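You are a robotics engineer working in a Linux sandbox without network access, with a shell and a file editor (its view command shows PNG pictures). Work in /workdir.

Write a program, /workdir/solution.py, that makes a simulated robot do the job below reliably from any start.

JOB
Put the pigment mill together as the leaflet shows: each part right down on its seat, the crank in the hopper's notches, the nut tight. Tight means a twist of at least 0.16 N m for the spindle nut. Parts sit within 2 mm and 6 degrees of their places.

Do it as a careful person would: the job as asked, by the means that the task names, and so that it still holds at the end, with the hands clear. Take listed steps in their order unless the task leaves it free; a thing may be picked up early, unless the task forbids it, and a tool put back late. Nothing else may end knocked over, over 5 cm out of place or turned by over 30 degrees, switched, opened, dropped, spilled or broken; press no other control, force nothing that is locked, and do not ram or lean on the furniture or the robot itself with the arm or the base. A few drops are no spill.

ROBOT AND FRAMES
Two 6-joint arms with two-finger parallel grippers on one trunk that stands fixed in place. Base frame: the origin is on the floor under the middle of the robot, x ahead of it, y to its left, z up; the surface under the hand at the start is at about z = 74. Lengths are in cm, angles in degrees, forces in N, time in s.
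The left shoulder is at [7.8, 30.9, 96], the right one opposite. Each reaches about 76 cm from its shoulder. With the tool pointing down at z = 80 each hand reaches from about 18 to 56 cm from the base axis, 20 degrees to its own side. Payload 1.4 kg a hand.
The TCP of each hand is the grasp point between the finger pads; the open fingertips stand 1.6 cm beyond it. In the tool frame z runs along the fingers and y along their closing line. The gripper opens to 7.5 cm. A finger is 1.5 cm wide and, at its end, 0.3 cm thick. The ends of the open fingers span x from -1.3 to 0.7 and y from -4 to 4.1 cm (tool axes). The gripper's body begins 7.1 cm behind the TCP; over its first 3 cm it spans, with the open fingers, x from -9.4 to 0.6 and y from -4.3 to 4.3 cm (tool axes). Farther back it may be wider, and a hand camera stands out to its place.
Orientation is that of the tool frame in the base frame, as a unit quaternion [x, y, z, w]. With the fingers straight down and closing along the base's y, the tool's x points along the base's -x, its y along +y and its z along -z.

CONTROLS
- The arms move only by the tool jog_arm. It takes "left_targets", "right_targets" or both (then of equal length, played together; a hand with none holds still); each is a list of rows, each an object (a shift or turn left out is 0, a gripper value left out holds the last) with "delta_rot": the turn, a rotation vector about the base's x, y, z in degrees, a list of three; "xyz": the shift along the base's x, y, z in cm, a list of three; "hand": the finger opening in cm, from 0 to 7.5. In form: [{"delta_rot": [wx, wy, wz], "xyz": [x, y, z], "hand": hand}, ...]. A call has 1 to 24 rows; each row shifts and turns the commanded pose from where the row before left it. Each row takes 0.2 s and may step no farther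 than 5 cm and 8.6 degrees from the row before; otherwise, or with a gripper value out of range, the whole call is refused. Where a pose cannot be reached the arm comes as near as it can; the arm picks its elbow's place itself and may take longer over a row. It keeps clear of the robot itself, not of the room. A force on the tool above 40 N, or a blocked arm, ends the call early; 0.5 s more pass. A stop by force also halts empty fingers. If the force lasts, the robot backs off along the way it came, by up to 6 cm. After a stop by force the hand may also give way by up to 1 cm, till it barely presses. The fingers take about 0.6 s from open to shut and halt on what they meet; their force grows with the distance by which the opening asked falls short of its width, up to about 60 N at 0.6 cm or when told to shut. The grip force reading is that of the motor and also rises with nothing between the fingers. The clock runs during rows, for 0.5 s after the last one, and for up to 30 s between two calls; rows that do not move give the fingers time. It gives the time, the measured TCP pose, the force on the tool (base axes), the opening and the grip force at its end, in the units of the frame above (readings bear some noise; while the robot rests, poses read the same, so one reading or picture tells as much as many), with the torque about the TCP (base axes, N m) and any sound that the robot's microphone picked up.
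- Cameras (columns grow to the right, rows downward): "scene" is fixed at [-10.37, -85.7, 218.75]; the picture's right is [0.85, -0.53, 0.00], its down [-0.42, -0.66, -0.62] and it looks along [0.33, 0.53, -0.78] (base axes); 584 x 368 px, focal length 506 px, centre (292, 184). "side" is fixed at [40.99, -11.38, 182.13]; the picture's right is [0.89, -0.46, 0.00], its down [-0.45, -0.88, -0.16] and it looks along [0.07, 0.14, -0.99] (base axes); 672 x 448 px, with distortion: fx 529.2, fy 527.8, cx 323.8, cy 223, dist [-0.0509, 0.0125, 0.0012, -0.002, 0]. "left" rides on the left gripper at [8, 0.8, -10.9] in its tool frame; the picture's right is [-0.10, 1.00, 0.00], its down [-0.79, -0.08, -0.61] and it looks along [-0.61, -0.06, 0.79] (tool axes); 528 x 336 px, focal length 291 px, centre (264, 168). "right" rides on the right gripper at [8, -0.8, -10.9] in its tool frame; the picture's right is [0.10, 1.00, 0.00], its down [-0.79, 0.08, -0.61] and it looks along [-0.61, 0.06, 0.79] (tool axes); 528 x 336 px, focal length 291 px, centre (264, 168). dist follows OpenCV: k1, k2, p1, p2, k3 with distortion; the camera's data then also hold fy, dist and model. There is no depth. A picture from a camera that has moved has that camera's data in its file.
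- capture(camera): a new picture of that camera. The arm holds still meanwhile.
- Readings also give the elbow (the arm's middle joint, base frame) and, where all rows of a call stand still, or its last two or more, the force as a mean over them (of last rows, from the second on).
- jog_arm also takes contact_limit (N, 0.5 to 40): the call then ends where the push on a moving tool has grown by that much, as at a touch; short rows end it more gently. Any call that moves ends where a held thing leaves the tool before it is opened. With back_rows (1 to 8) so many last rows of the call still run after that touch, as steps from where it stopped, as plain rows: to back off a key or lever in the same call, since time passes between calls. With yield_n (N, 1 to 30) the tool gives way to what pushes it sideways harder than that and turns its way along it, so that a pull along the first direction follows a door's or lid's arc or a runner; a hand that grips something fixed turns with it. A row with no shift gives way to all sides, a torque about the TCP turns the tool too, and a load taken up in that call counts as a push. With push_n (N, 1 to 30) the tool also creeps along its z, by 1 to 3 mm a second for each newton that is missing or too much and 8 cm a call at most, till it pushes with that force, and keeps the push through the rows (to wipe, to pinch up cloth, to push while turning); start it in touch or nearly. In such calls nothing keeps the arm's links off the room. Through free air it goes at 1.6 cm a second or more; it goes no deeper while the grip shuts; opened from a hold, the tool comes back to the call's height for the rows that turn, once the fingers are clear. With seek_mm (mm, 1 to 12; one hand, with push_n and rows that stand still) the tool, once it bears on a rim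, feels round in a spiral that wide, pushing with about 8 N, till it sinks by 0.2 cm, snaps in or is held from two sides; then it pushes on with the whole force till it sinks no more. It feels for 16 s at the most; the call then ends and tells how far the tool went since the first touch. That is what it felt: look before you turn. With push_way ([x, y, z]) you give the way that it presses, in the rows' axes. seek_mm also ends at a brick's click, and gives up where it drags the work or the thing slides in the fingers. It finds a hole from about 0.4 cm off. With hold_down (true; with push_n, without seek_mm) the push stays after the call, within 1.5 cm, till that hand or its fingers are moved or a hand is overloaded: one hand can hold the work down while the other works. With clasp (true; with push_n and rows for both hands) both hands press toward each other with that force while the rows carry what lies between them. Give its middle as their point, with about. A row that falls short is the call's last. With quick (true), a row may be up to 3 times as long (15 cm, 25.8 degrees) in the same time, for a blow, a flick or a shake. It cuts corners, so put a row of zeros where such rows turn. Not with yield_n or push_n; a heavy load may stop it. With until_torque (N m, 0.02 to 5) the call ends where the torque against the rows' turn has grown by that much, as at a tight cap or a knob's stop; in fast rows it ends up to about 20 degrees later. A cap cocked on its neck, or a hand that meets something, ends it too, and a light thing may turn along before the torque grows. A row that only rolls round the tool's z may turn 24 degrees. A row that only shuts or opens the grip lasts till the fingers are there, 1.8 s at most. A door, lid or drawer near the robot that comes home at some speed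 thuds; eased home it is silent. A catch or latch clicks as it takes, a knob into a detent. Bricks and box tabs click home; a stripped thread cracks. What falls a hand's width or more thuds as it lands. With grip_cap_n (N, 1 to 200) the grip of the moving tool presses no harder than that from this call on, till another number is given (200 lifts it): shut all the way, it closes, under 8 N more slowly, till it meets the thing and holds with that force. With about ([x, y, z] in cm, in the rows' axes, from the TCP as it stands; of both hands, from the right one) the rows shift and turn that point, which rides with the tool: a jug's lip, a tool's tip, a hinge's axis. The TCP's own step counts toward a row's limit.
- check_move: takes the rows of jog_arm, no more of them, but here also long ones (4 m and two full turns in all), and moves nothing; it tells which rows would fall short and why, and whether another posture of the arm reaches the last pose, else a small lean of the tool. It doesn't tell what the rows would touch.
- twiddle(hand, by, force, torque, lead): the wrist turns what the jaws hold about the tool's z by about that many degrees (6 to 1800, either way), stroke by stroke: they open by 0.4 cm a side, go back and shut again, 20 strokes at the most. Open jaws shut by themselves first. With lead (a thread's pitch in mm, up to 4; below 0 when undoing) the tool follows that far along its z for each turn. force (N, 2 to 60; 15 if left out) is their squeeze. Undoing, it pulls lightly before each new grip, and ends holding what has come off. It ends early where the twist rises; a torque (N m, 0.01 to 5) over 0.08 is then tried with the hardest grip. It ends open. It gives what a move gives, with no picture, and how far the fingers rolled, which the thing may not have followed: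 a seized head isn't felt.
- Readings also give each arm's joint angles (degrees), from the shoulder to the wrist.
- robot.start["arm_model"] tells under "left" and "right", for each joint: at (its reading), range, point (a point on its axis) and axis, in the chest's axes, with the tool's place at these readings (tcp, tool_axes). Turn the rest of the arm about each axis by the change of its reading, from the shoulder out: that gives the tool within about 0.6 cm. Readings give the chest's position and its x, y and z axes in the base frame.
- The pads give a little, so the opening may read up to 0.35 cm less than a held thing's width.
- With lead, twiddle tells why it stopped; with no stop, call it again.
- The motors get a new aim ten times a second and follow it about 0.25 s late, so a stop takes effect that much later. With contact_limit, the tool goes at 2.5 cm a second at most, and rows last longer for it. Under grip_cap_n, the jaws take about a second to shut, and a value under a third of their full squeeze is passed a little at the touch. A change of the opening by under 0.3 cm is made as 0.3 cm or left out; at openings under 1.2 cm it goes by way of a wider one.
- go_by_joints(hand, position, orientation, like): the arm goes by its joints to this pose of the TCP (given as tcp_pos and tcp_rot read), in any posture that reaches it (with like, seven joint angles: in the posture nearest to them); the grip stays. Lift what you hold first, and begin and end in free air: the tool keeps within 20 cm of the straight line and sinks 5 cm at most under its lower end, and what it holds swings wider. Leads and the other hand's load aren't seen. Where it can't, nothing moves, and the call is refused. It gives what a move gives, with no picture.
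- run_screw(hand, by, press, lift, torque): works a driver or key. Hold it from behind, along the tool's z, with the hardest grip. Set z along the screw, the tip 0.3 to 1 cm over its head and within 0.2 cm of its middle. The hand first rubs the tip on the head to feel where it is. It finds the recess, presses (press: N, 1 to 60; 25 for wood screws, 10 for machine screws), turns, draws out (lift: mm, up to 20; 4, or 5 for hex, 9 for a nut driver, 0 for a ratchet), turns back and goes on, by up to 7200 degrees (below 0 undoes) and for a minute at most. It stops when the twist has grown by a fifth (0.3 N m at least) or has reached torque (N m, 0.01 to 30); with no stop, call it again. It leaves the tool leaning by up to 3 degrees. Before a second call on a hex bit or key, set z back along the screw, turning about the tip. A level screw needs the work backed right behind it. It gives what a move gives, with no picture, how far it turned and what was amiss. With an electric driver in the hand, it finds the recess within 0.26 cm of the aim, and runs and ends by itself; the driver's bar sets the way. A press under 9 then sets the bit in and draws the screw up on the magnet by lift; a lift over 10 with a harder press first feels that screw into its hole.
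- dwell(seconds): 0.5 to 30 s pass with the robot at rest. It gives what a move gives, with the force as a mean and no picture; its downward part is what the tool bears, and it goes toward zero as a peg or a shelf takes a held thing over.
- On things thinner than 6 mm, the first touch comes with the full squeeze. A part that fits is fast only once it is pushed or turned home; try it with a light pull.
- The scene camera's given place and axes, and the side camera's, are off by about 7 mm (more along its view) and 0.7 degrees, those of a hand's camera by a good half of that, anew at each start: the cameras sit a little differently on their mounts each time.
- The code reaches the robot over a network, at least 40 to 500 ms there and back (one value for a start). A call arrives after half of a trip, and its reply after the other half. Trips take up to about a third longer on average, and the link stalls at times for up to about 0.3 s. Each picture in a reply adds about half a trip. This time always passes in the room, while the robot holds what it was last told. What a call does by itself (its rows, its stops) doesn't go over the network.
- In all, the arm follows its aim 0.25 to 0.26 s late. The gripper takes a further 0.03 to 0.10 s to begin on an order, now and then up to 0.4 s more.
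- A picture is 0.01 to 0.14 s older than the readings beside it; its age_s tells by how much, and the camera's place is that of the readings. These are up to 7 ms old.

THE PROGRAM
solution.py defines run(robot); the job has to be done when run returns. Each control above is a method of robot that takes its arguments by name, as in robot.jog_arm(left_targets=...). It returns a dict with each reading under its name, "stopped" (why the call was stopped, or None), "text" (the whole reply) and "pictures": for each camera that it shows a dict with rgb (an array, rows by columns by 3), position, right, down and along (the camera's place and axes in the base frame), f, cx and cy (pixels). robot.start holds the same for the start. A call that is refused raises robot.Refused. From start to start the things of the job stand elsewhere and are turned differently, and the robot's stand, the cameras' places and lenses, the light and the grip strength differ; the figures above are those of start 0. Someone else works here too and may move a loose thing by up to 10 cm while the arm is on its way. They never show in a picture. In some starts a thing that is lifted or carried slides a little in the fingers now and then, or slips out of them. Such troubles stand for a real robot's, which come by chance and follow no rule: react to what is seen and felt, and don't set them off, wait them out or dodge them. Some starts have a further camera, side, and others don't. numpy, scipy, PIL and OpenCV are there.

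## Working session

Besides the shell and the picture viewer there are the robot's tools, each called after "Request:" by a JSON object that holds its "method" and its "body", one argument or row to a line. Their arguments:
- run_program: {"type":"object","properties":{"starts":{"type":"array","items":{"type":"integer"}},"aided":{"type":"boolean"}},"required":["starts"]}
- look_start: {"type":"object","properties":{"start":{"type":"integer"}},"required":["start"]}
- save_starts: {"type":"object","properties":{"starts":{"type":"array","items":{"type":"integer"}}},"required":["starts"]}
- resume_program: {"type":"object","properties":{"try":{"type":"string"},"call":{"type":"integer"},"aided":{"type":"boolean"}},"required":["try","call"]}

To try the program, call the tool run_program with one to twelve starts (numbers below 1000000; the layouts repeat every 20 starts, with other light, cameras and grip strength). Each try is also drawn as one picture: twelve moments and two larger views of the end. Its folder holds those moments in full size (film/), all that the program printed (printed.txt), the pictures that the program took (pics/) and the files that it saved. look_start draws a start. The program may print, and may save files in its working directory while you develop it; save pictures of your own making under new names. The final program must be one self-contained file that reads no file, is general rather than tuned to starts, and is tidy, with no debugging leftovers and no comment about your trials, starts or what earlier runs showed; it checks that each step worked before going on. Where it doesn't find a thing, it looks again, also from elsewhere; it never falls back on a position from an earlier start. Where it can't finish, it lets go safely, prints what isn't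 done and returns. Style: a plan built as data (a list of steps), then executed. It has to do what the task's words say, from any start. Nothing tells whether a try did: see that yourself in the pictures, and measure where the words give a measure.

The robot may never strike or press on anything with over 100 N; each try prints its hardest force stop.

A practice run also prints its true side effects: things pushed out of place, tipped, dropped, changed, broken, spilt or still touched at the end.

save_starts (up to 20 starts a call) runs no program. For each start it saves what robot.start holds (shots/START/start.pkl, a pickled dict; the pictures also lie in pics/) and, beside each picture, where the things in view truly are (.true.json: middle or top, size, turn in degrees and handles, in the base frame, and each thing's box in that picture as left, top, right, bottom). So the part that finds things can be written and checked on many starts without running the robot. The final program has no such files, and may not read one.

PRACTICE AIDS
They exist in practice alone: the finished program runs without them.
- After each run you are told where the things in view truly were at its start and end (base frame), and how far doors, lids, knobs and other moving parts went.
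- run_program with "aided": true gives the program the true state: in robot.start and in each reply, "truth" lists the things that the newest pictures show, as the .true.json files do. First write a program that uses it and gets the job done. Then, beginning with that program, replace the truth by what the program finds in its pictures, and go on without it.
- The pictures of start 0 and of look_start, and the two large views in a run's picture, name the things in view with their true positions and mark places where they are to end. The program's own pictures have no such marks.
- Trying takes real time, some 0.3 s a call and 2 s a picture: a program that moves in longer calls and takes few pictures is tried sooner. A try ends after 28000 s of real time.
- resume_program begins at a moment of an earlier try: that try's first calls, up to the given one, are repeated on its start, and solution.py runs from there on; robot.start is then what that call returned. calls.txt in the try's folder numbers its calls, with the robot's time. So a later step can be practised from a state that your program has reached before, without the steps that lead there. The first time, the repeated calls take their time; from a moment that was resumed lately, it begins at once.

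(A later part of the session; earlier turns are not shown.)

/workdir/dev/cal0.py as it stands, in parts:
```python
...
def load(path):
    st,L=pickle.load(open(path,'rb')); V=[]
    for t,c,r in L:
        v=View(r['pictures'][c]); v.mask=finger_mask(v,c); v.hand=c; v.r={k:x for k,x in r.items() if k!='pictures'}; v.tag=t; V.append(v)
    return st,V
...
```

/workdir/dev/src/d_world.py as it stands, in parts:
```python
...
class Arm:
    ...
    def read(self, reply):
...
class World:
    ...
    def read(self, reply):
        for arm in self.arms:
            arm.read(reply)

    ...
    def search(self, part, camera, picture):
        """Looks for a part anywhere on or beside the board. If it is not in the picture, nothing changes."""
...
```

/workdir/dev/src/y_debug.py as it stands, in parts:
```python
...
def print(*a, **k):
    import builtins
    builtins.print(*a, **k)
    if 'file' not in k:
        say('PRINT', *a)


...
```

```bash
cd /workdir/runs; sed -n '/SAVED 1/,$p' 018_start53/dbg.txt | cut -c1-215 | head -120
```

```text
[  88  126.1] SAVED 1
[  88  126.1] PLAN runner stone right [ 51.13  40.   326.23] TRUE [52.0, -18.5, 76.8] yaw -55.0 tilt 0 foot 75.3
[  93  133.6] 21 left watch mill 0.68 beds 0.70 runn 0.66 cran 0.58 spin 0.53
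[  99  141.8] 22 right approach mill 0.64 beds 0.61 cran 0.69 Y:runn -57 runn 0.73
[ 104  148.2] 23 right approach mill 0.55 beds 0.46 copp 0.53 cran 0.60 runn 0.68
[ 107  151.8] 24 right approach mill 0.58 beds 0.53 cran 0.58 spin 0.35 runn 0.65
[ 113  159.8] 25 right carry mill 0.58 beds 0.44 copp 0.53 cran 0.65 runn 0.64
[ 118  167.7] 26 right confirm mill 0.65 beds 0.58 runn 0.64
[ 119  167.7] 27 left confirm mill 0.62 beds 0.62 cran 0.54 spin 0.55 runn 0.57/0.70
[ 119  167.7]    runner stone rel [-0.6   0.42 15.74] yaw -91.5 (mill -1.1) tilt [-0.31  0.21] TRUE [53.9, -1.8, 92.5] yaw -91.0 tilt 0 foot 91.0 F [-3.8 -3.3 -3.5] w 5.38
[ 131  181.9] 28 right confirm mill 0.72 beds 0.61 runn 0.61
[ 132  181.9] 29 left confirm mill 0.63 beds 0.63 cran 0.52 spin 0.56 runn 0.63
[ 132  181.9]    runner stone rel [ 0.1  -0.28 14.24] yaw -91.7 (mill -1.1) tilt [ 0.08 -0.01] TRUE [54.6, -2.4, 91.0] yaw -91.0 tilt 0 foot 89.5 F [5.6 3.3 0.2] w 5.38
[ 136  187.0] 30 right confirm mill 0.73 beds 0.64 runn 0.63
[ 137  187.0] 31 left confirm mill 0.61 beds 0.60 cran 0.52 spin 0.55 runn 0.60
[ 137  187.0]    runner stone rel [ 0.   -0.04 14.56] yaw -90.9 (mill -1.1) tilt [-0.02 -0.04] TRUE [54.5, -2.1, 91.4] yaw -90.0 tilt 0 foot 89.8 F [ 0.3 -0.7 -1.2] w 5.38
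[ 141  193.1]     sink 12.92 behind 0.0 [-0.03  0.11] [ 0.7 -0.1  1. ]
[ 143  194.2] 32 right confirm mill 0.72 beds 0.64 runn 0.61
[ 144  194.2] 33 left confirm mill 0.63 beds 0.60 cran 0.49 spin 0.57 runn 0.67
[ 144  194.2]    runner stone rel [-0.02  0.12 12.93] yaw -90.8 (mill -1.2) tilt [0.28 0.36] TRUE [54.4, -2.0, 89.7] yaw -90.0 tilt 0 foot 88.2 F [-0.3  0.1  1.3] w 5.38
[ 148  201.7]     sink 6.84 behind 0.0 [-0.03 -0.03] [-0.3 -0.6  0.7]
[ 150  202.8] 34 right confirm mill 0.62 beds 0.43 runn 0.59
[ 151  202.8] 35 left confirm mill 0.60 beds 0.53 spin 0.50 runn 0.66/0.73
[ 151  202.8]    runner stone rel [0.01 0.03 6.72] yaw -90.9 (mill -1.2) tilt [ 0.28 -0.16] TRUE [54.4, -2.0, 83.6] yaw -90.0 tilt 1 foot 82.0 F [-0.7 -0.5  0.5] w 5.38
[ 154  207.9]     sink 6.31 behind 0.52 [ 0.1 -0. ] [-6.2 -2.3 15.2]
[ 156  209.0] 36 right confirm mill 0.60 beds 0.45 runn 0.50
[ 157  209.0] 37 left confirm mill 0.53/0.62 beds 0.59 spin 0.48 runn 0.71
[ 157  209.0]    runner stone rel [0.03 0.06 6.6 ] yaw -91.0 (mill -1.3) tilt [ 0.12 -0.1 ] TRUE [54.5, -1.9, 83.4] yaw -90.0 tilt 0 foot 81.9 F [-6.5 -3.7 15.3] w 5.38
[ 162  217.2] 38 right confirm mill 0.65 beds 0.60 runn 0.69
[ 163  217.2] 39 left confirm mill 0.64 beds 0.60 cran 0.16? spin 0.44 runn 0.72
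[ 163  217.2]    runner stone rel [0.   0.04 6.61] yaw -90.6 (mill -1.5) tilt [-0.05 -0.05] TRUE [54.5, -1.9, 83.4] yaw -90.0 tilt 0 foot 81.9 F [ 0.  -0.3 -0.6] w 6.86
[ 163  217.2] SAVED 2
[ 163  217.2] PLAN copper hopper left [ 17.62  40.   -60.22] TRUE [52.8, 25.5, 77.0] yaw -30.0 tilt 0 foot 75.3
[ 168  225.3] 40 right watch mill 0.64 beds 0.57 Y:runn -91 runn 0.70 copp 0.68
[ 174  235.8] 41 left approach Y:copp -30 copp 0.54 y-30
[ 181  245.0] 42 left approach copp 0.61 y-31
[ 186  251.3] 43 left approach copp 0.64 y-31
[ 192  259.0] 44 left carry copp 0.62 y-31
[ 197  267.6] 45 left confirm mill 0.65 runn 0.66 cran 0.62 spin 0.63 copp 0.64 y-91
[ 198  267.6] 46 right confirm mill 0.61 beds 0.49 runn 0.63 copp 0.55/0.68
[ 198  267.6]    copper hopper rel [-0.66 -0.1  15.85] yaw -92.7 (mill -1.4) tilt [1.5  1.54] TRUE [54.0, -1.8, 92.7] yaw -91.0 tilt 2 foot 90.9 F [-6.2  4.  -3.1] w 5.64
[ 210  281.8] 47 left confirm mill 0.64 runn 0.67 cran 0.67 spin 0.66 copp 0.63 y-91
[ 211  281.8] 48 right confirm mill 0.63 beds 0.56 runn 0.66 copp 0.58/0.67
[ 211  281.8]    copper hopper rel [-0.05  0.14 14.15] yaw -91.7 (mill -1.5) tilt [ 0.   -0.55] TRUE [54.5, -1.7, 91.0] yaw -91.0 tilt 1 foot 89.3 F [ 4.9 -2.1 -1.2] w 5.64
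[ 214  287.3]     sink 13.25 behind 0.09 [-0.26  0.12] [ 0.4 -1.1  0.8]
[ 216  288.4] 49 left confirm mill 0.61 runn 0.58 cran 0.69 spin 0.63 copp 0.63 y-91
[ 217  288.4] 50 right confirm mill 0.63 beds 0.56 runn 0.64 copp 0.57/0.65
[ 217  288.4]    copper hopper rel [-0.2   0.25 13.21] yaw -92.0 (mill -1.5) tilt [0.86 0.28] TRUE [54.3, -1.7, 90.1] yaw -91.0 tilt 1 foot 88.4 F [ 0.5 -0.1  0.5] w 5.64
[ 220  294.6]     sink 9.8 behind 0.0 [-0.17  0.27] [0.8 0.  0.2]
[ 222  295.6] 51 left confirm mill 0.66 beds 0.53 runn 0.64 cran 0.67 spin 0.62 copp 0.61 y-91
[ 223  295.6] 52 right confirm mill 0.59 beds 0.58 runn 0.50 copp 0.54/0.60
[ 223  295.6]    copper hopper rel [-0.01  0.67  9.5 ] yaw -90.9 (mill -1.5) tilt [0.87 0.52] TRUE [54.3, -1.7, 86.7] yaw -91.0 tilt 1 foot 84.9 F [-0.3 -0.1  0.7] w 5.64
[ 230  305.5]     sink 9.28 behind 0.51 [ 0.29 -0.18] [-2.2  1.8  6.6]
[ 232  306.6] 53 left confirm mill 0.65 beds 0.55 runn 0.60 cran 0.67 spin 0.61 copp 0.54 y-92
[ 233  306.6] 54 right confirm mill 0.56 beds 0.44 runn 0.49 copp 0.56/0.62
[ 233  306.6]    copper hopper rel [ 0.23 -0.23  9.41] yaw -91.4 (mill -1.5) tilt [-0.08 -0.25] TRUE [54.6, -2.5, 86.6] yaw -92.0 tilt 0 foot 84.9 F [-4.6  1.8  6.6] w 5.64
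[ 237  313.4]     sink 9.91 behind 0.0 [-0.27  0.05] [ 2.3 -1.2 -0.3]
[ 238  313.4] 55 left confirm mill 0.66 beds 0.50 runn 0.63 cran 0.66 spin 0.62 copp 0.58 y-93
[ 239  313.4] 56 right confirm mill 0.58 beds 0.48 runn 0.48 copp 0.54/0.60
[ 239  313.4]    copper hopper rel [-0.38  0.07  9.72] yaw -92.1 (mill -1.5) tilt [0.49 1.17] TRUE [54.0, -2.2, 86.9] yaw -92.0 tilt 2 foot 85.1 F [ 2.3 -1.2 -0.3] w 5.64
[ 245  322.2]     sink 9.3 behind 0.63 [ 0.55 -0.35] [-4.9  2.9  5.8]
[ 247  323.4] 57 left confirm mill 0.64 beds 0.43 runn 0.64 cran 0.67 spin 0.60 copp 0.55/0.63 y-93
[ 248  323.4] 58 right confirm mill 0.61 beds 0.50 runn 0.53 copp 0.61
[ 248  323.4]    copper hopper rel [ 0.29 -0.52  9.58] yaw -92.5 (mill -1.5) tilt [0.8 0.5] TRUE [54.8, -2.6, 86.6] yaw -92.0 tilt 1 foot 84.8 F [-4.1  3.1  5.5] w 5.64
[ 252  330.0]     sink 9.76 behind 0.0 [-0.07  0.07] [ 1.9 -1.2  0.1]
[ 254  331.1] 59 left confirm mill 0.68 beds 0.59 runn 0.64 cran 0.70 spin 0.61 copp 0.61 y-91
[ 255  331.1] 60 right confirm mill 0.60 beds 0.52 runn 0.55 copp 0.55/0.62
[ 255  331.1]    copper hopper rel [0.11 0.34 9.51] yaw -90.9 (mill -1.5) tilt [-0.2  -0.08] TRUE [54.5, -1.9, 86.6] yaw -91.0 tilt 1 foot 84.9 F [ 2.2 -1.2  0.6] w 5.64
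[ 263  342.1]     sink 9.11 behind 0.32 [ 0.29 -0.24] [-1.2  1.9  7.3]
[ 265  343.2] 61 left confirm mill 0.63 beds 0.51 runn 0.58 cran 0.67 spin 0.59 copp 0.40/0.60 y-89
[ 266  343.2] 62 right confirm mill 0.53 beds 0.43 runn 0.25! copp 0.58
[ 266  343.2]    copper hopper rel [ 0.14 -0.08  9.31] yaw -89.2 (mill -1.5) tilt [2.73 2.29] TRUE [54.7, -2.2, 86.4] yaw -90.0 tilt 3 foot 84.4 F [-1.1  1.3  6.1] w 5.64
[ 270  349.8]     sink 9.8 behind 0.0 [-0.17 -0.1 ] [ 0.4  0.5 -1.1]
[ 272  350.8] 63 left confirm mill 0.61 beds 0.44 runn 0.62 cran 0.70 spin 0.58 copp 0.60 y-89
[ 273  350.8] 64 right confirm mill 0.57 beds 0.54 runn 0.31! copp 0.56
[ 273  350.8]    copper hopper rel [-0.33 -0.19  9.63] yaw -89.0 (mill -1.4) tilt [-0.51  0.32] TRUE [54.2, -2.2, 86.7] yaw -89.0 tilt 1 foot 84.9 F [-2.7  1.6 -0.8] w 5.64
[ 280  361.2]     sink 9.11 behind 0.46 [ 0.15 -0.03] [-4.1  2.2  7.6]
[ 282  362.3] 65 left confirm mill 0.64 beds 0.49 runn 0.66 cran 0.69 spin 0.57 copp 0.41/0.64 y-95
[ 283  362.3] 66 right confirm mill 0.52 beds 0.42 runn 0.22! copp 0.61
[ 283  362.3]    copper hopper rel [ 0.09 -0.01  9.31] yaw -94.7 (mill -1.4) tilt [1.58 1.52] TRUE [54.6, -2.1, 86.3] yaw -95.0 tilt 2 foot 84.5 F [-2.6  2.2  7.2] w 5.64
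[ 287  369.0]     sink 9.75 behind 0.0 [-0.18  0.14] [ 3.  -2.9 -0.2]
[ 289  370.1] 67 left confirm mill 0.67 beds 0.60 runn 0.68 cran 0.69 spin 0.53 copp 0.62 y-94
[ 290  370.1] 68 right confirm mill 0.60 beds 0.58 runn 0.50 copp 0.57
[ 290  370.1]    copper hopper rel [-0.21  0.24  9.47] yaw -94.5 (mill -1.4) tilt [0.27 0.31] TRUE [54.3, -1.8, 86.5] yaw -95.0 tilt 1 foot 84.8 F [ 4.1 -2.1 -0.1] w 5.64
[ 297  380.5]     sink 9.26 behind 0.41 [ 0.02 -0.22] [-2.7  0.8  7.3]
[ 300  382.7] 69 left confirm mill 0.55 beds 0.44 runn 0.49 cran 0.71 spin 0.51 copp 0.56/0.63 y-85
[ 301  382.7] 70 right confirm mill 0.55 beds 0.44 runn 0.26! copp 0.57
[ 301  382.7]    copper hopper rel [ 0.04 -0.04  9.35] yaw -85.4 (mill -1.3) tilt [0.31 0.57] TRUE [54.5, -2.1, 86.4] yaw -87.0 tilt 1 foot 84.6 F [-1.9  1.   5.4] w 5.64
[ 305  389.3]     sink 9.87 behind 0.0 [-0.18  0.06] [ 1.1 -1.3  0.7]
[ 307  390.4] 71 left confirm mill 0.59 beds 0.48 runn 0.60 cran 0.71 spin 0.55 copp 0.56 y-86
[ 308  390.4] 72 right confirm mill 0.58 beds 0.42 runn 0.37 copp 0.56
[ 308  390.4]    copper hopper rel [-0.32 -0.04  9.72] yaw -86.1 (mill -1.4) tilt [0.23 0.89] TRUE [54.2, -2.1, 86.7] yaw -87.0 tilt 1 foot 85.0 F [ 1.  -1.   0.9] w 5.64
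[ 317  402.6]     sink 9.14 behind 0.67 [ 0.46 -0.52] [-3.6  0.6  6.8]
[ 319  403.7] 73 left confirm mill 0.56 beds 0.38 runn 0.52 cran 0.62 spin 0.51 copp 0.25/0.49 y-103
[ 320  403.7] 74 right confirm mill 0.59 beds 0.43 runn 0.36 copp 0.45/0.58
[ 320  403.7]    copper hopper rel [0.29 0.18 9.18] yaw -100.4 (mill -1.4) tilt [8.5  4.18] TRUE [54.8, -2.3, 86.3] yaw -100.0 tilt 10 foot 83.9 F [-3.   1.6  4.8] w 5.64
[ 323  409.5]     sink 9.75 behind 0.0 [-0.17  0.1 ] [ 3.  -1.2 -2.6]
[ 326  411.6] 75 left confirm mill 0.48 beds 0.49 runn 0.42 cran 0.66 spin 0.48 copp 0.34/0.49 y-100
[ 327  411.6] 76 right confirm mill 0.62 beds 0.47 runn 0.39 copp 0.21/0.52
[ 327  411.6]    copper hopper rel [-0.22 -0.27  9.82] yaw -99.0 (mill -1.4) tilt [-3.66  1.43] TRUE [54.3, -2.2, 86.7] yaw -97.0 tilt 7 foot 84.6 F [ 2.8 -1.6 -1.7] w 5.61
[ 335  422.6]     sink 9.23 behind 0.56 [ 0.35 -0.18] [-2.3  0.7  3.5]
[ 337  423.7] 77 left confirm mill 0.41 beds 0.54 runn 0.38 cran 0.64 spin 0.43 copp 0.35/0.67 y-91
[ 338  423.7] 78 right confirm mill 0.58 beds 0.46 runn 0.33! copp 0.50/0.59
[ 338  423.7]    copper hopper rel [0.04 0.01 9.23] yaw -90.5 (mill -1.4) tilt [ 0.39 -0.55] TRUE [54.5, -2.1, 86.3] yaw -91.0 tilt 1 foot 84.6 F [-0.7  0.7  3.6] w 5.61
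[ 341  429.1]     sink 9.97 behind 0.0 [-0.21 -0.  ] [ 3.7 -2.4 -2.8]
[ 343  430.2] 79 left confirm mill 0.50 beds 0.46 runn 0.50 cran 0.66 spin 0.48 copp 0.69 y-92
[ 344  430.2] 80 right confirm mill 0.60 beds 0.48 runn 0.35 copp 0.53
[ 344  430.2]    copper hopper rel [-0.3   0.02  9.81] yaw -91.9 (mill -1.4) tilt [0.43 0.79] TRUE [54.2, -2.1, 86.8] yaw -92.0 tilt 2 foot 85.0 F [ 3.8 -1.8 -3.4] w 5.61
[ 352  441.2]     sink 9.24 behind 0.67 [ 0.29 -0.35] [-2.4  1.7  3.3]
[ 354  442.4] 81 left confirm mill 0.44 beds 0.44 runn 0.49 cran 0.65 copp 0.29/0.63 y-83
[ 355  442.4] 82 right confirm mill 0.58 beds 0.49 runn 0.36 copp 0.47/0.55
[ 355  442.4]    copper hopper rel [ 0.11 -0.04  9.3 ] yaw -83.2 (mill -1.4) tilt [1.74 2.93] TRUE [54.6, -2.3, 86.4] yaw -84.0 tilt 4 foot 84.4 F [-2.8  2.6  4.1] w 5.58
[ 359  449.2]     sink 10.0 behind 0.02 [ 0.05 -0.01] [-1.2  0.6  1. ]
[ 361  450.3] 83 left confirm mill 0.52 beds 0.45 runn 0.54 cran 0.65 copp 0.66 y-82
[ 362  450.3] 84 right confirm mill 0.60 beds 0.53 runn 0.37 copp 0.53/0.59
[ 362  450.3]    copper hopper rel [0.13 0.3  9.75] yaw -81.5 (mill -1.4) tilt [0.37 0.25] TRUE [54.5, -2.1, 87.0] yaw -82.0 tilt 1 foot 85.2 F [-0.9  0.7  0.8] w 5.58
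[ 369  461.3]     sink 9.28 behind 0.54 [ 0.13 -0.  ] [-2.3  2.2  3.1]
[ 371  462.4] 85 left confirm mill 0.49 beds 0.45 runn 0.57 cran 0.48 spin 0.34! copp 0.68 y-101 S:spin 0.00
[ 372  462.4] 86 right confirm mill 0.54 beds 0.46 runn 0.21! copp 0.53/0.60
[ 372  462.4]    copper hopper rel [ 0.15 -0.02  9.29] yaw -101.0 (mill -1.4) tilt [-0.51  0.1 ] TRUE [54.6, -2.2, 86.4] yaw -102.0 tilt 1 foot 84.7 F [-2.4  2.   4.5] w 5.58
```

View /workdir/runs/018_start53/film.png

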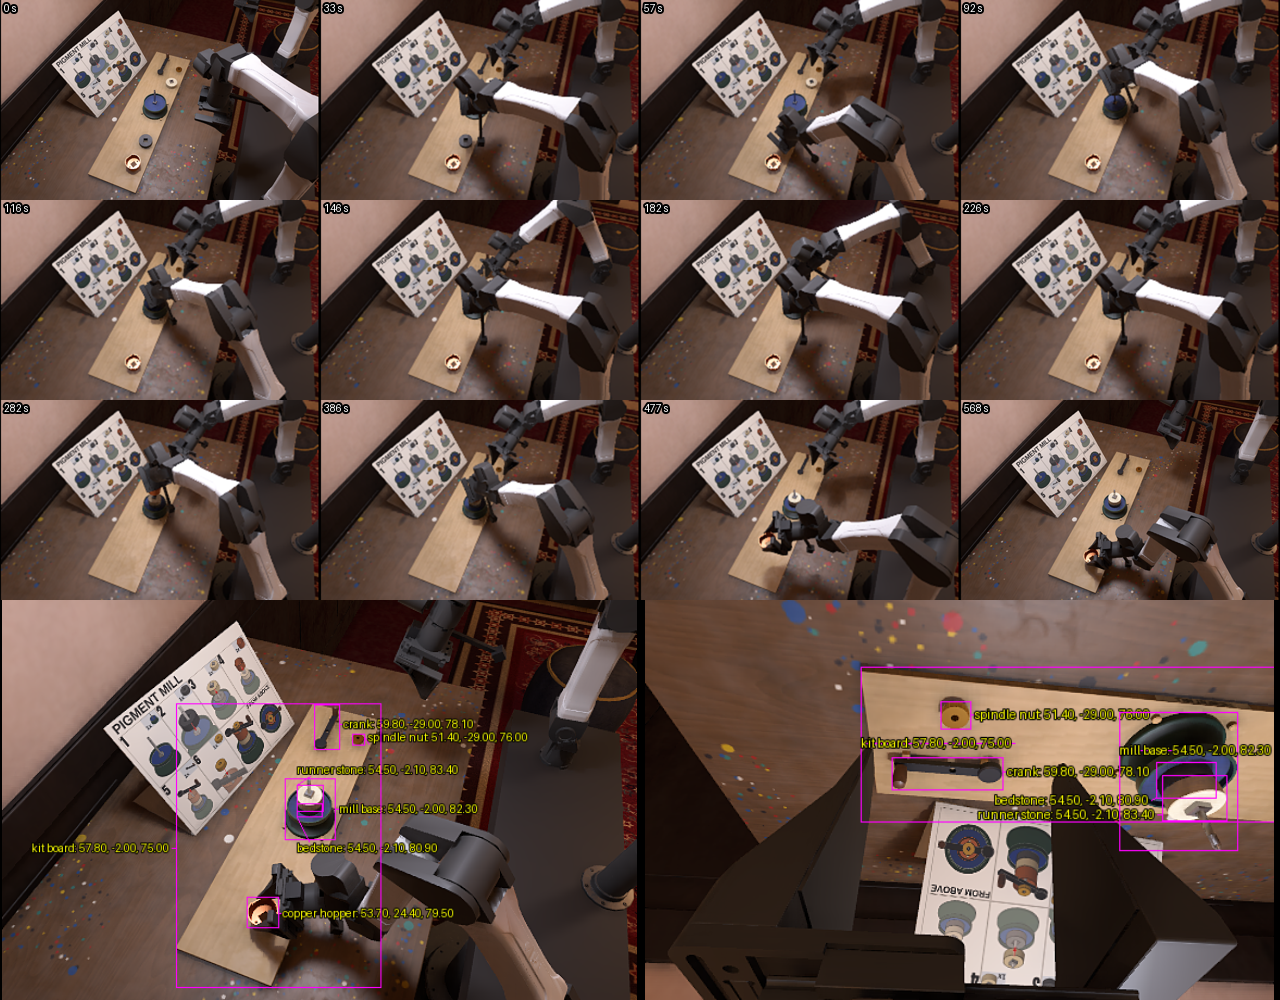

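```bash
cd /workdir/runs; sed -n '/SAVED 1/,$p' 018_start53/dbg.txt | cut -c1-170 | sed -n 121,132p; cat > ../dev/k1.py <<'E'
import glob,re,collections,numpy as np,sys
for d in sorted(glob.glob('/workdir/runs/'+sys.argv[1])):
    L=open(d+'/dbg.txt').read().splitlines(); cur=None; out=collections.defaultdict(list)
    for l in L:
        if 'PLAN' in l: cur=l.split('PLAN ')[1][:4]
        m=re.search(r'sink ([-\d.]+) behind ([\d.]+) \[(.*?)\]',l)
        if m and cur in('beds','copp','cran') :
            top={'beds':5.9,'copp':9.62,'cran':12.3}[cur]
            if float(m[1])<top and float(m[2])>0.1: out[cur].append('%s(%.2f)'%(m[1],np.hypot(*np.array(m[3].split(),float))))
    print(d[-11:], ' | '.join(k+' '+' '.join(v) for k,v in out.items()))
E
python3 ../dev/k1.py '01[78]_*'; cat > ../dev/k2.py <<'E'
import pickle,sys,numpy as np,glob
np.set_printoptions(suppress=True, precision=2, linewidth=220)
st,L=pickle.load(open(glob.glob('/workdir/runs/'+sys.argv[1])[0]+'/log.pkl','rb')); h=sys.argv[2]; prev=None
for i in range(int(sys.argv[3])-1,int(sys.argv[4])):
    n,kw,r=L[i]
    if n=='capture': continue
    rows=kw.get(h+'_targets',[]); c=sum((np.array(x.get('xyz',[0,0,0])) for x in rows),np.zeros(3)); p=np.array(r[h+'_tcp_pos']); q=np.delete(np.array(r[h+'_joint angles']),2)
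    if prev is not None: print(i+1,'cmd',c,'got',p-prev[0],'dq',q-prev[1],'p',p,'F',np.array(r[h+'_wrist_force']))
    prev=p,q
E
python3 ../dev/k2.py 018_start53 left 217 265
```

```text
[ 375  467.9] PRINT Trouble with the copper hopper: the copper hopper does not go down to its seat.
[ 382  482.9]    STOPPED stopped in row 2 (left hand): the force on the tool passed its limit at 46 N (the readings
[ 382  482.9] PRINT Trouble with the copper hopper: the left hand was stopped: stopped in row 2 (left hand): the force on the tool passed its limit at 46 N (the readings 
[ 389  496.0]    STOPPED stopped in row 2 (left hand): the force on the tool passed its limit at 43 N (the readings
[ 389  496.0] PRINT Trouble with the copper hopper: the left hand was stopped: stopped in row 2 (left hand): the force on the tool passed its limit at 43 N (the readings 
[ 397  510.2]    STOPPED stopped in row 1 (left hand): the force on the tool passed its limit at 48 N (the readings
[ 397  510.2] PRINT Trouble with the copper hopper: the left hand was stopped: stopped in row 1 (left hand): the force on the tool passed its limit at 48 N (the readings 
[ 405  523.7]    STOPPED stopped in row 1 (left hand): the force on the tool passed its limit at 48 N (the readings
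[ 405  523.7] PRINT Trouble with the copper hopper: the left hand was stopped: stopped in row 1 (left hand): the force on the tool passed its limit at 48 N (the readings 
[ 411  536.0]    STOPPED stopped in row 2 (left hand): the force on the tool passed its limit at 40 N (the readings
[ 411  536.0] PRINT Trouble with the copper hopper: the left hand was stopped: stopped in row 2 (left hand): the force on the tool passed its limit at 40 N (the readings 
[ 419  550.0]    STOPPED stopped in row 1 (left hand): the force on the tool passed its limit at 47 N (the readings
017_start22 beds 4.33(0.07) | copp 9.23(0.51) 8.48(0.21) | cran 11.49(0.33)
017_start40 beds 5.47(0.21) 4.21(0.16) | copp 8.49(0.05) | cran 11.49(0.10)
017_start41 beds 4.35(0.06) | copp 8.71(0.13) | cran 11.43(0.25)
017_start42 beds 4.35(0.09) | copp 8.68(0.13) | cran 11.42(0.07)
017_start43 beds 4.26(0.07) | copp 8.63(0.26) | cran 11.41(0.36)
017_start44 beds 4.43(0.05) | copp 9.01(0.75) 8.58(0.31) | cran 11.33(0.27)
017_start45 beds -0.37(17.02) 4.27(0.04) | copp 8.47(0.20) | cran 11.49(0.41)
017_start46 beds 4.34(0.25) | copp 8.64(0.21) | cran 11.53(0.10)
017_start47 beds 4.47(0.16) | copp 8.5(0.23) | cran 11.4(0.22)
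017_start48 beds 4.38(0.00) | copp 8.66(0.13) | cran 11.41(0.38)
017_start49 beds 4.38(0.02) | copp 8.77(0.26) | cran 11.26(0.58)
017_start50 beds 4.35(0.04) | copp 8.51(0.16) | cran 11.46(0.12)
018_start45 beds 4.35(0.12) | copp 8.41(0.19) | cran 11.53(0.07)
018_start51 beds 4.34(0.09) | copp 8.58(0.11) | cran 11.33(0.17)
018_start52 beds 4.31(0.05) | copp 8.61(0.20) | cran 11.27(0.20)
018_start53 beds 4.27(0.12) | copp 9.28(0.34) 9.3(0.65) 9.11(0.38) 9.11(0.15) 9.26(0.22) 9.14(0.69) 9.23(0.39) 9.24(0.45) 9.28(0.13)
018_start54 beds 4.4(0.04) | copp 8.64(0.09) | cran 11.46(0.11)
018_start55 beds 4.28(0.04) | copp 8.72(0.23) | cran 11.42(0.23)
018_start56 beds 4.35(0.18) | copp 8.64(0.15) | cran 11.35(0.31)
018_start57 beds 4.51(0.21) | copp 8.67(0.11) | cran 11.35(0.16)
018_start58 beds 4.33(0.02) | copp 8.52(0.17) | cran 11.46(0.29)
018_start59 beds 4.37(0.13) | copp 8.59(0.11) | cran 11.53(0.16)
018_start60 beds 4.31(0.05) | copp 8.63(0.06) | cran 11.5(0.17)
018_start61 beds 4.36(0.01) | copp 8.66(0.07) | cran 11.43(0.30)
219 cmd [-0.    0.   -1.52] got [ 0.04 -0.05 -1.51] dq [ 0.   0.8  2.1 -2.9  0.   0. ] p [54.11 -2.29 88.9 ] F [ 0.6 -0.5  1.1]
220 cmd [-0.02  0.01 -0.41] got [ 0.07  0.03 -0.41] dq [-0.1  0.2  0.6 -0.8  0.   0. ] p [54.18 -2.26 88.49] F [0.8 0.  0.2]
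221 cmd [0. 0. 0.] got [ 0.01 -0.04 -0.04] dq [ 0.1  0.   0.1 -0.3  0.   0. ] p [54.19 -2.3  88.45] F [-0.3 -0.1  0.7]
224 cmd [-0.02 -1.17  0.87] got [ 0.09 -0.81  0.55] dq [ 0.4  0.1 -0.8 -0.5 -0.6  0. ] p [54.28 -3.11 89.  ] F [-1.5  1.8 -1.3]
225 cmd [-0.09  0.35 -0.23] got [ 0.02  0.1  -0.18] dq [-0.2 -0.1  0.5 -0.5 -0.3 -0.4] p [54.3  -3.01 88.82] F [ 0.7 -0.9 -0.5]
226 cmd [-0.16  0.36 -0.11] got [-0.08  0.09 -0.09] dq [0.1 0.  0.2 0.  0.2 0.2] p [54.22 -2.92 88.73] F [ 2.3 -1.4 -1.3]
227 cmd [-0.07 -0.1   0.1 ] got [-0.1  -0.05 -0.05] dq [0.1 0.  0.1 0.1 0.1 0.2] p [54.12 -2.97 88.68] F [ 3.4 -2.  -0.9]
228 cmd [ 0.12 -0.08 -0.83] got [ 0.06  0.05 -0.36] dq [-0.1  0.1  0.7 -0.9  0.   0. ] p [54.18 -2.92 88.32] F [ 2.3 -1.1  4.6]
229 cmd [-0.02  0.01 -0.45] got [ 0.15 -0.1  -0.06] dq [ 0.   0.1  0.3 -0.9  0.   0. ] p [54.33 -3.02 88.26] F [0.9 0.3 6.8]
230 cmd [ 0.08 -0.05 -0.29] got [ 0.08 -0.02 -0.05] dq [ 0.   0.   0.2 -0.5  0.   0. ] p [54.41 -3.04 88.21] F [-2.2  1.8  6.6]
231 cmd [0. 0. 0.] got [ 0.01 -0.01 -0.01] dq [ 0.   0.1 -0.1  0.   0.   0. ] p [54.42 -3.05 88.2 ] F [-4.6  1.8  6.6]
234 cmd [-0.11  0.07  1.09] got [-0.04  0.06  0.23] dq [-0.1 -0.2 -0.3  0.6  0.   0. ] p [54.38 -2.99 88.43] F [-3.7  2.  -1.9]
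235 cmd [-0.11  0.26  0.51] got [-0.25  0.3   0.18] dq [-0.1 -0.7  0.5  0.8 -0.3 -0.4] p [54.13 -2.69 88.61] F [ 2.  -2.7 -2.9]
236 cmd [ 0.08 -0.11  0.32] got [ 0.04 -0.03  0.31] dq [-0.2  0.  -0.8  0.8 -0.6 -0.1] p [54.17 -2.72 88.92] F [ 1.1 -1.5 -2.2]
237 cmd [ 0.09 -0.06 -0.58] got [-0.18 -0.01 -0.24] dq [ 0.1  0.1  0.3  0.  -0.1  0. ] p [53.99 -2.73 88.68] F [ 2.3 -1.2 -0.3]
240 cmd [0.45 0.06 0.59] got [ 0.2   0.06 -0.08] dq [-0.1 -0.1  0.7 -1.2  0.2  0. ] p [54.19 -2.67 88.6 ] F [ 6.7 -3.4 -1.4]
241 cmd [ 0.1  -0.11  0.21] got [ 0.13 -0.06  0.17] dq [ 0.  -0.1  0.  -0.4  0.   0. ] p [54.32 -2.73 88.77] F [-0.3 -0.7 -3.3]
242 cmd [-0.06  0.04 -0.86] got [ 0.05 -0.05 -0.3 ] dq [ 0.   0.   0.9 -1.4  0.1  0. ] p [54.37 -2.78 88.47] F [ 2.9 -2.4  0.2]
243 cmd [ 0.05 -0.03 -0.47] got [ 0.15 -0.11 -0.12] dq [ 0.   0.1  0.4 -1.   0.   0. ] p [54.52 -2.89 88.35] F [ 1.1 -1.3  2.8]
244 cmd [ 0.1  -0.07 -0.27] got [ 0.15 -0.07 -0.02] dq [ 0.   0.1  0.3 -0.9  0.   0. ] p [54.67 -2.96 88.33] F [ 0.  -0.5  4. ]
245 cmd [ 0.08 -0.05 -0.19] got [ 0.09 -0.09 -0.08] dq [ 0.   0.1  0.1 -0.5  0.   0. ] p [54.76 -3.05 88.25] F [-4.9  2.9  5.8]
246 cmd [0. 0. 0.] got [0.01 0.   0.  ] dq [0. 0. 0. 0. 0. 0.] p [54.77 -3.05 88.25] F [-4.1  3.1  5.5]
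249 cmd [-0.09  0.06  1.21] got [0.06 0.04 0.38] dq [ 0.  -0.2 -0.5  0.6  0.   0. ] p [54.83 -3.01 88.63] F [-1.3  0.9 -2.1]
250 cmd [-0.18  0.53  0.43] got [-0.55  0.9   0.01] dq [-0.5 -2.2  3.6 -1.2  0.   0.2] p [54.28 -2.11 88.64] F [ 5.3 -3.1 -1.5]
251 cmd [ 0.07 -0.3   0.34] got [ 0.14 -0.32  0.33] dq [ 0.1 -0.3  0.6 -1.5  0.   0.6] p [54.42 -2.43 88.97] F [ 1.3 -1.9 -3.1]
252 cmd [-0.1   0.06 -1.08] got [-0.06  0.05 -0.55] dq [ 0.   0.1  1.  -1.2  0.   0.2] p [54.36 -2.38 88.42] F [ 1.9 -1.2  0.1]
253 cmd [0. 0. 0.] got [ 0.03 -0.09  0.07] dq [ 0.1  0.   0.1 -0.3  0.   0.1] p [54.39 -2.47 88.49] F [ 2.2 -1.2  0.6]
256 cmd [-0.26 -0.32  0.41] got [-0.27 -0.42  0.02] dq [ 0.9  0.  -0.1  0.1  2.   2.1] p [54.12 -2.89 88.51] F [ 3.2 -2.7 -1.8]
257 cmd [0.14 0.11 0.31] got [ 0.37 -0.05  0.65] dq [ 0.   0.  -1.1  0.4  0.6  0.5] p [54.49 -2.94 89.16] F [-2.7  1.5 -2. ]
258 cmd [-0.4   0.05 -0.51] got [-0.32  0.23 -0.47] dq [-0.2  0.   0.5  0.4 -0.4 -0.1] p [54.17 -2.71 88.69] F [ 2.7 -2.9 -0.5]
259 cmd [ 0.26 -0.22  0.35] got [ 0.18 -0.17  0.3 ] dq [ 0.1  0.  -0.5  0.1  0.  -0.5] p [54.35 -2.88 88.99] F [-4.4  2.1 -2.3]
260 cmd [ 0.14 -0.1  -0.36] got [-0.05  0.08 -0.24] dq [ 0.   0.1  0.3 -0.3 -0.1  0. ] p [54.3  -2.8  88.75] F [ 0.7 -0.4  0.4]
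261 cmd [ 0.   -0.   -0.35] got [-0.04  0.01 -0.31] dq [ 0.   0.   0.7 -0.8  0.   0. ] p [54.26 -2.79 88.44] F [-0.3  0.8  0.8]
262 cmd [-0.07  0.05 -0.51] got [ 0.08 -0.03 -0.26] dq [ 0.   0.2  0.6 -1.2  0.1 -0.2] p [54.34 -2.82 88.18] F [-1.9  2.   3.7]
263 cmd [ 0.08 -0.05 -0.35] got [ 0.14 -0.17 -0.13] dq [ 0.   0.2  0.4 -1.1 -0.2 -0.1] p [54.48 -2.99 88.05] F [-1.2  1.9  7.3]
264 cmd [0. 0. 0.] got [ 0.02 -0.02  0.  ] dq [ 0.   0.   0.  -0.1  0.   0. ] p [54.5  -3.01 88.05] F [-1.1  1.3  6.1]
```

```bash
cd /workdir/dev/src; wc -l *.py; cat e_motion.py
```

```text
   104 a_geom.py
   217 b_shapes.py
   170 c_vision.py
   320 d_world.py
   104 e_motion.py
   556 f_job.py
    28 g_plan.py
   207 y_debug.py
     2 y_state.py
    40 z_exp.py
  1748 total

# ---------------------------------------------------------------- moving

class Trouble(Exception):
    """A step did not work out."""


class Hand:
    """Moves one arm. Its joints trail their commands, so it closes in on a pose in several moves."""
    FRICTION = np.array([0.1, 0.26, 0.26, 0.6, 0.55, 0.55])     # how far each joint trails
    OPEN = 7.5

    def __init__(self, robot, world, arm):
        self.robot, self.world, self.arm, self.name = robot, world, arm, arm.name
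        self.side = 1 if arm.name == "left" else -1
        self.aim = arm.angles

    def pose(self):
        return self.arm.pose()

    def heading(self):
        """Where the fingers lean to."""
        x, y = self.pose()[:2, 1]
        return math.atan2(-x, y) / DEG

    def lean(self):
        return 180 - tilt_of(self.pose())

    def bearing(self, point):
        """The heading from the shoulder to a point."""
        x, y = (point - self.arm.points[0])[:2]
        return math.atan2(y, x) / DEG

    def jog(self, rows, **options):
        """Plays the rows; tells why they were stopped, if they were."""
        for first in range(0, len(rows), 24):
            reply = self.robot.jog_arm(**{self.name + "_targets": rows[first:first + 24]}, **options)
            self.world.read(reply)
            if reply["stopped"]:
                return reply["stopped"]
        return None

    def grip(self, opening, force=200):
        stopped = self.jog([{"hand": float(opening)}, {}], grip_cap_n=force)
        if stopped and opening == 0:
            raise Trouble(f"the {self.name} hand was stopped while closing: {stopped}")

    def glide(self, path, **options):
        """Moves through true tool poses, a row for each, adding each joint's friction the way that it turns."""
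        arm, rows = self.arm, []
        angles, lead = arm.angles, np.clip(self.aim - arm.angles, -self.FRICTION, self.FRICTION)
        command = arm.forward(angles + lead)[0]
        for target in path:
            goal = arm.solve(target, margin=0.5, start=angles)
            if goal is None:
                raise Trouble(f"the {self.name} hand cannot reach {target[:3, 3].round(1)}")
            way = goal - angles
            lead = lead + np.clip(np.abs(way) / 0.12, 0, 1) ** 2 * (np.sign(way) * self.FRICTION - lead)
            before, command, angles = command, arm.forward(goal + lead)[0], goal
            step = between(before, command)
            count = math.ceil(max(norm(step[:3]) / 4.8, norm(step[3:]) / 8.4, 0.5))
            rows += [{"xyz": (step[:3] / count).tolist(), "delta_rot": (step[3:] / count).tolist()}] * count
        stopped = self.jog(rows, **options)
        self.aim = arm.angles if stopped else angles + lead
        return stopped

    def step_to(self, target, pace=2.5):
        start = self.pose()
        step = between(start, target)
        count = max(1, math.ceil(norm(step[:3]) / pace), math.ceil(norm(step[3:]) / min(6, 3 * pace)))
        stopped = self.glide([moved(start, step * (k + 1) / count) for k in range(count)])
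        if stopped:
            raise Trouble(f"the {self.name} hand was stopped: {stopped}")

    def move(self, target, tolerance=1.5, point=(0, 0, 0), pace=2.5, tries=8):
        """Brings the tool to the target, till a point of it (tool frame) is within the tolerance."""
        for _ in range(tries):
            miss = between(self.pose() @ pose(point), target @ pose(point))
            if norm(miss[:3] * (1, 1, 0.5)) < tolerance and norm(miss[3:]) < 0.5 + 3 * tolerance:
                return
            self.step_to(target, pace)

    def travel(self, target, height, tolerance=1.5):
        """Goes to the target by way of a safe height."""
        if norm((target - self.pose())[:2, 3]) > 3:
            for T in (self.pose(), target):
                over = raised(T, max(0.0, height - T[2, 3]))
                for _ in range(8):
                    if self.reaches(over):
                        break
                    over = pose(turn((0, 0, self.bearing(over[:3, 3]))) @ (-1.5, 0, 0)) @ over
                self.move(over)
        self.move(target, tolerance)

    def reaches(self, *targets):
        return all(self.arm.solve(T) is not None for T in targets)

    def picture(self):
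        """Takes a picture once both arms are at rest; their wrists creep on after a move."""
        for _ in range(3):
            if max(arm.travel for arm in self.world.arms) > 0.5:
                self.jog([{}])
        return Picture(self.robot.capture(camera=self.name)["pictures"][self.name])
```

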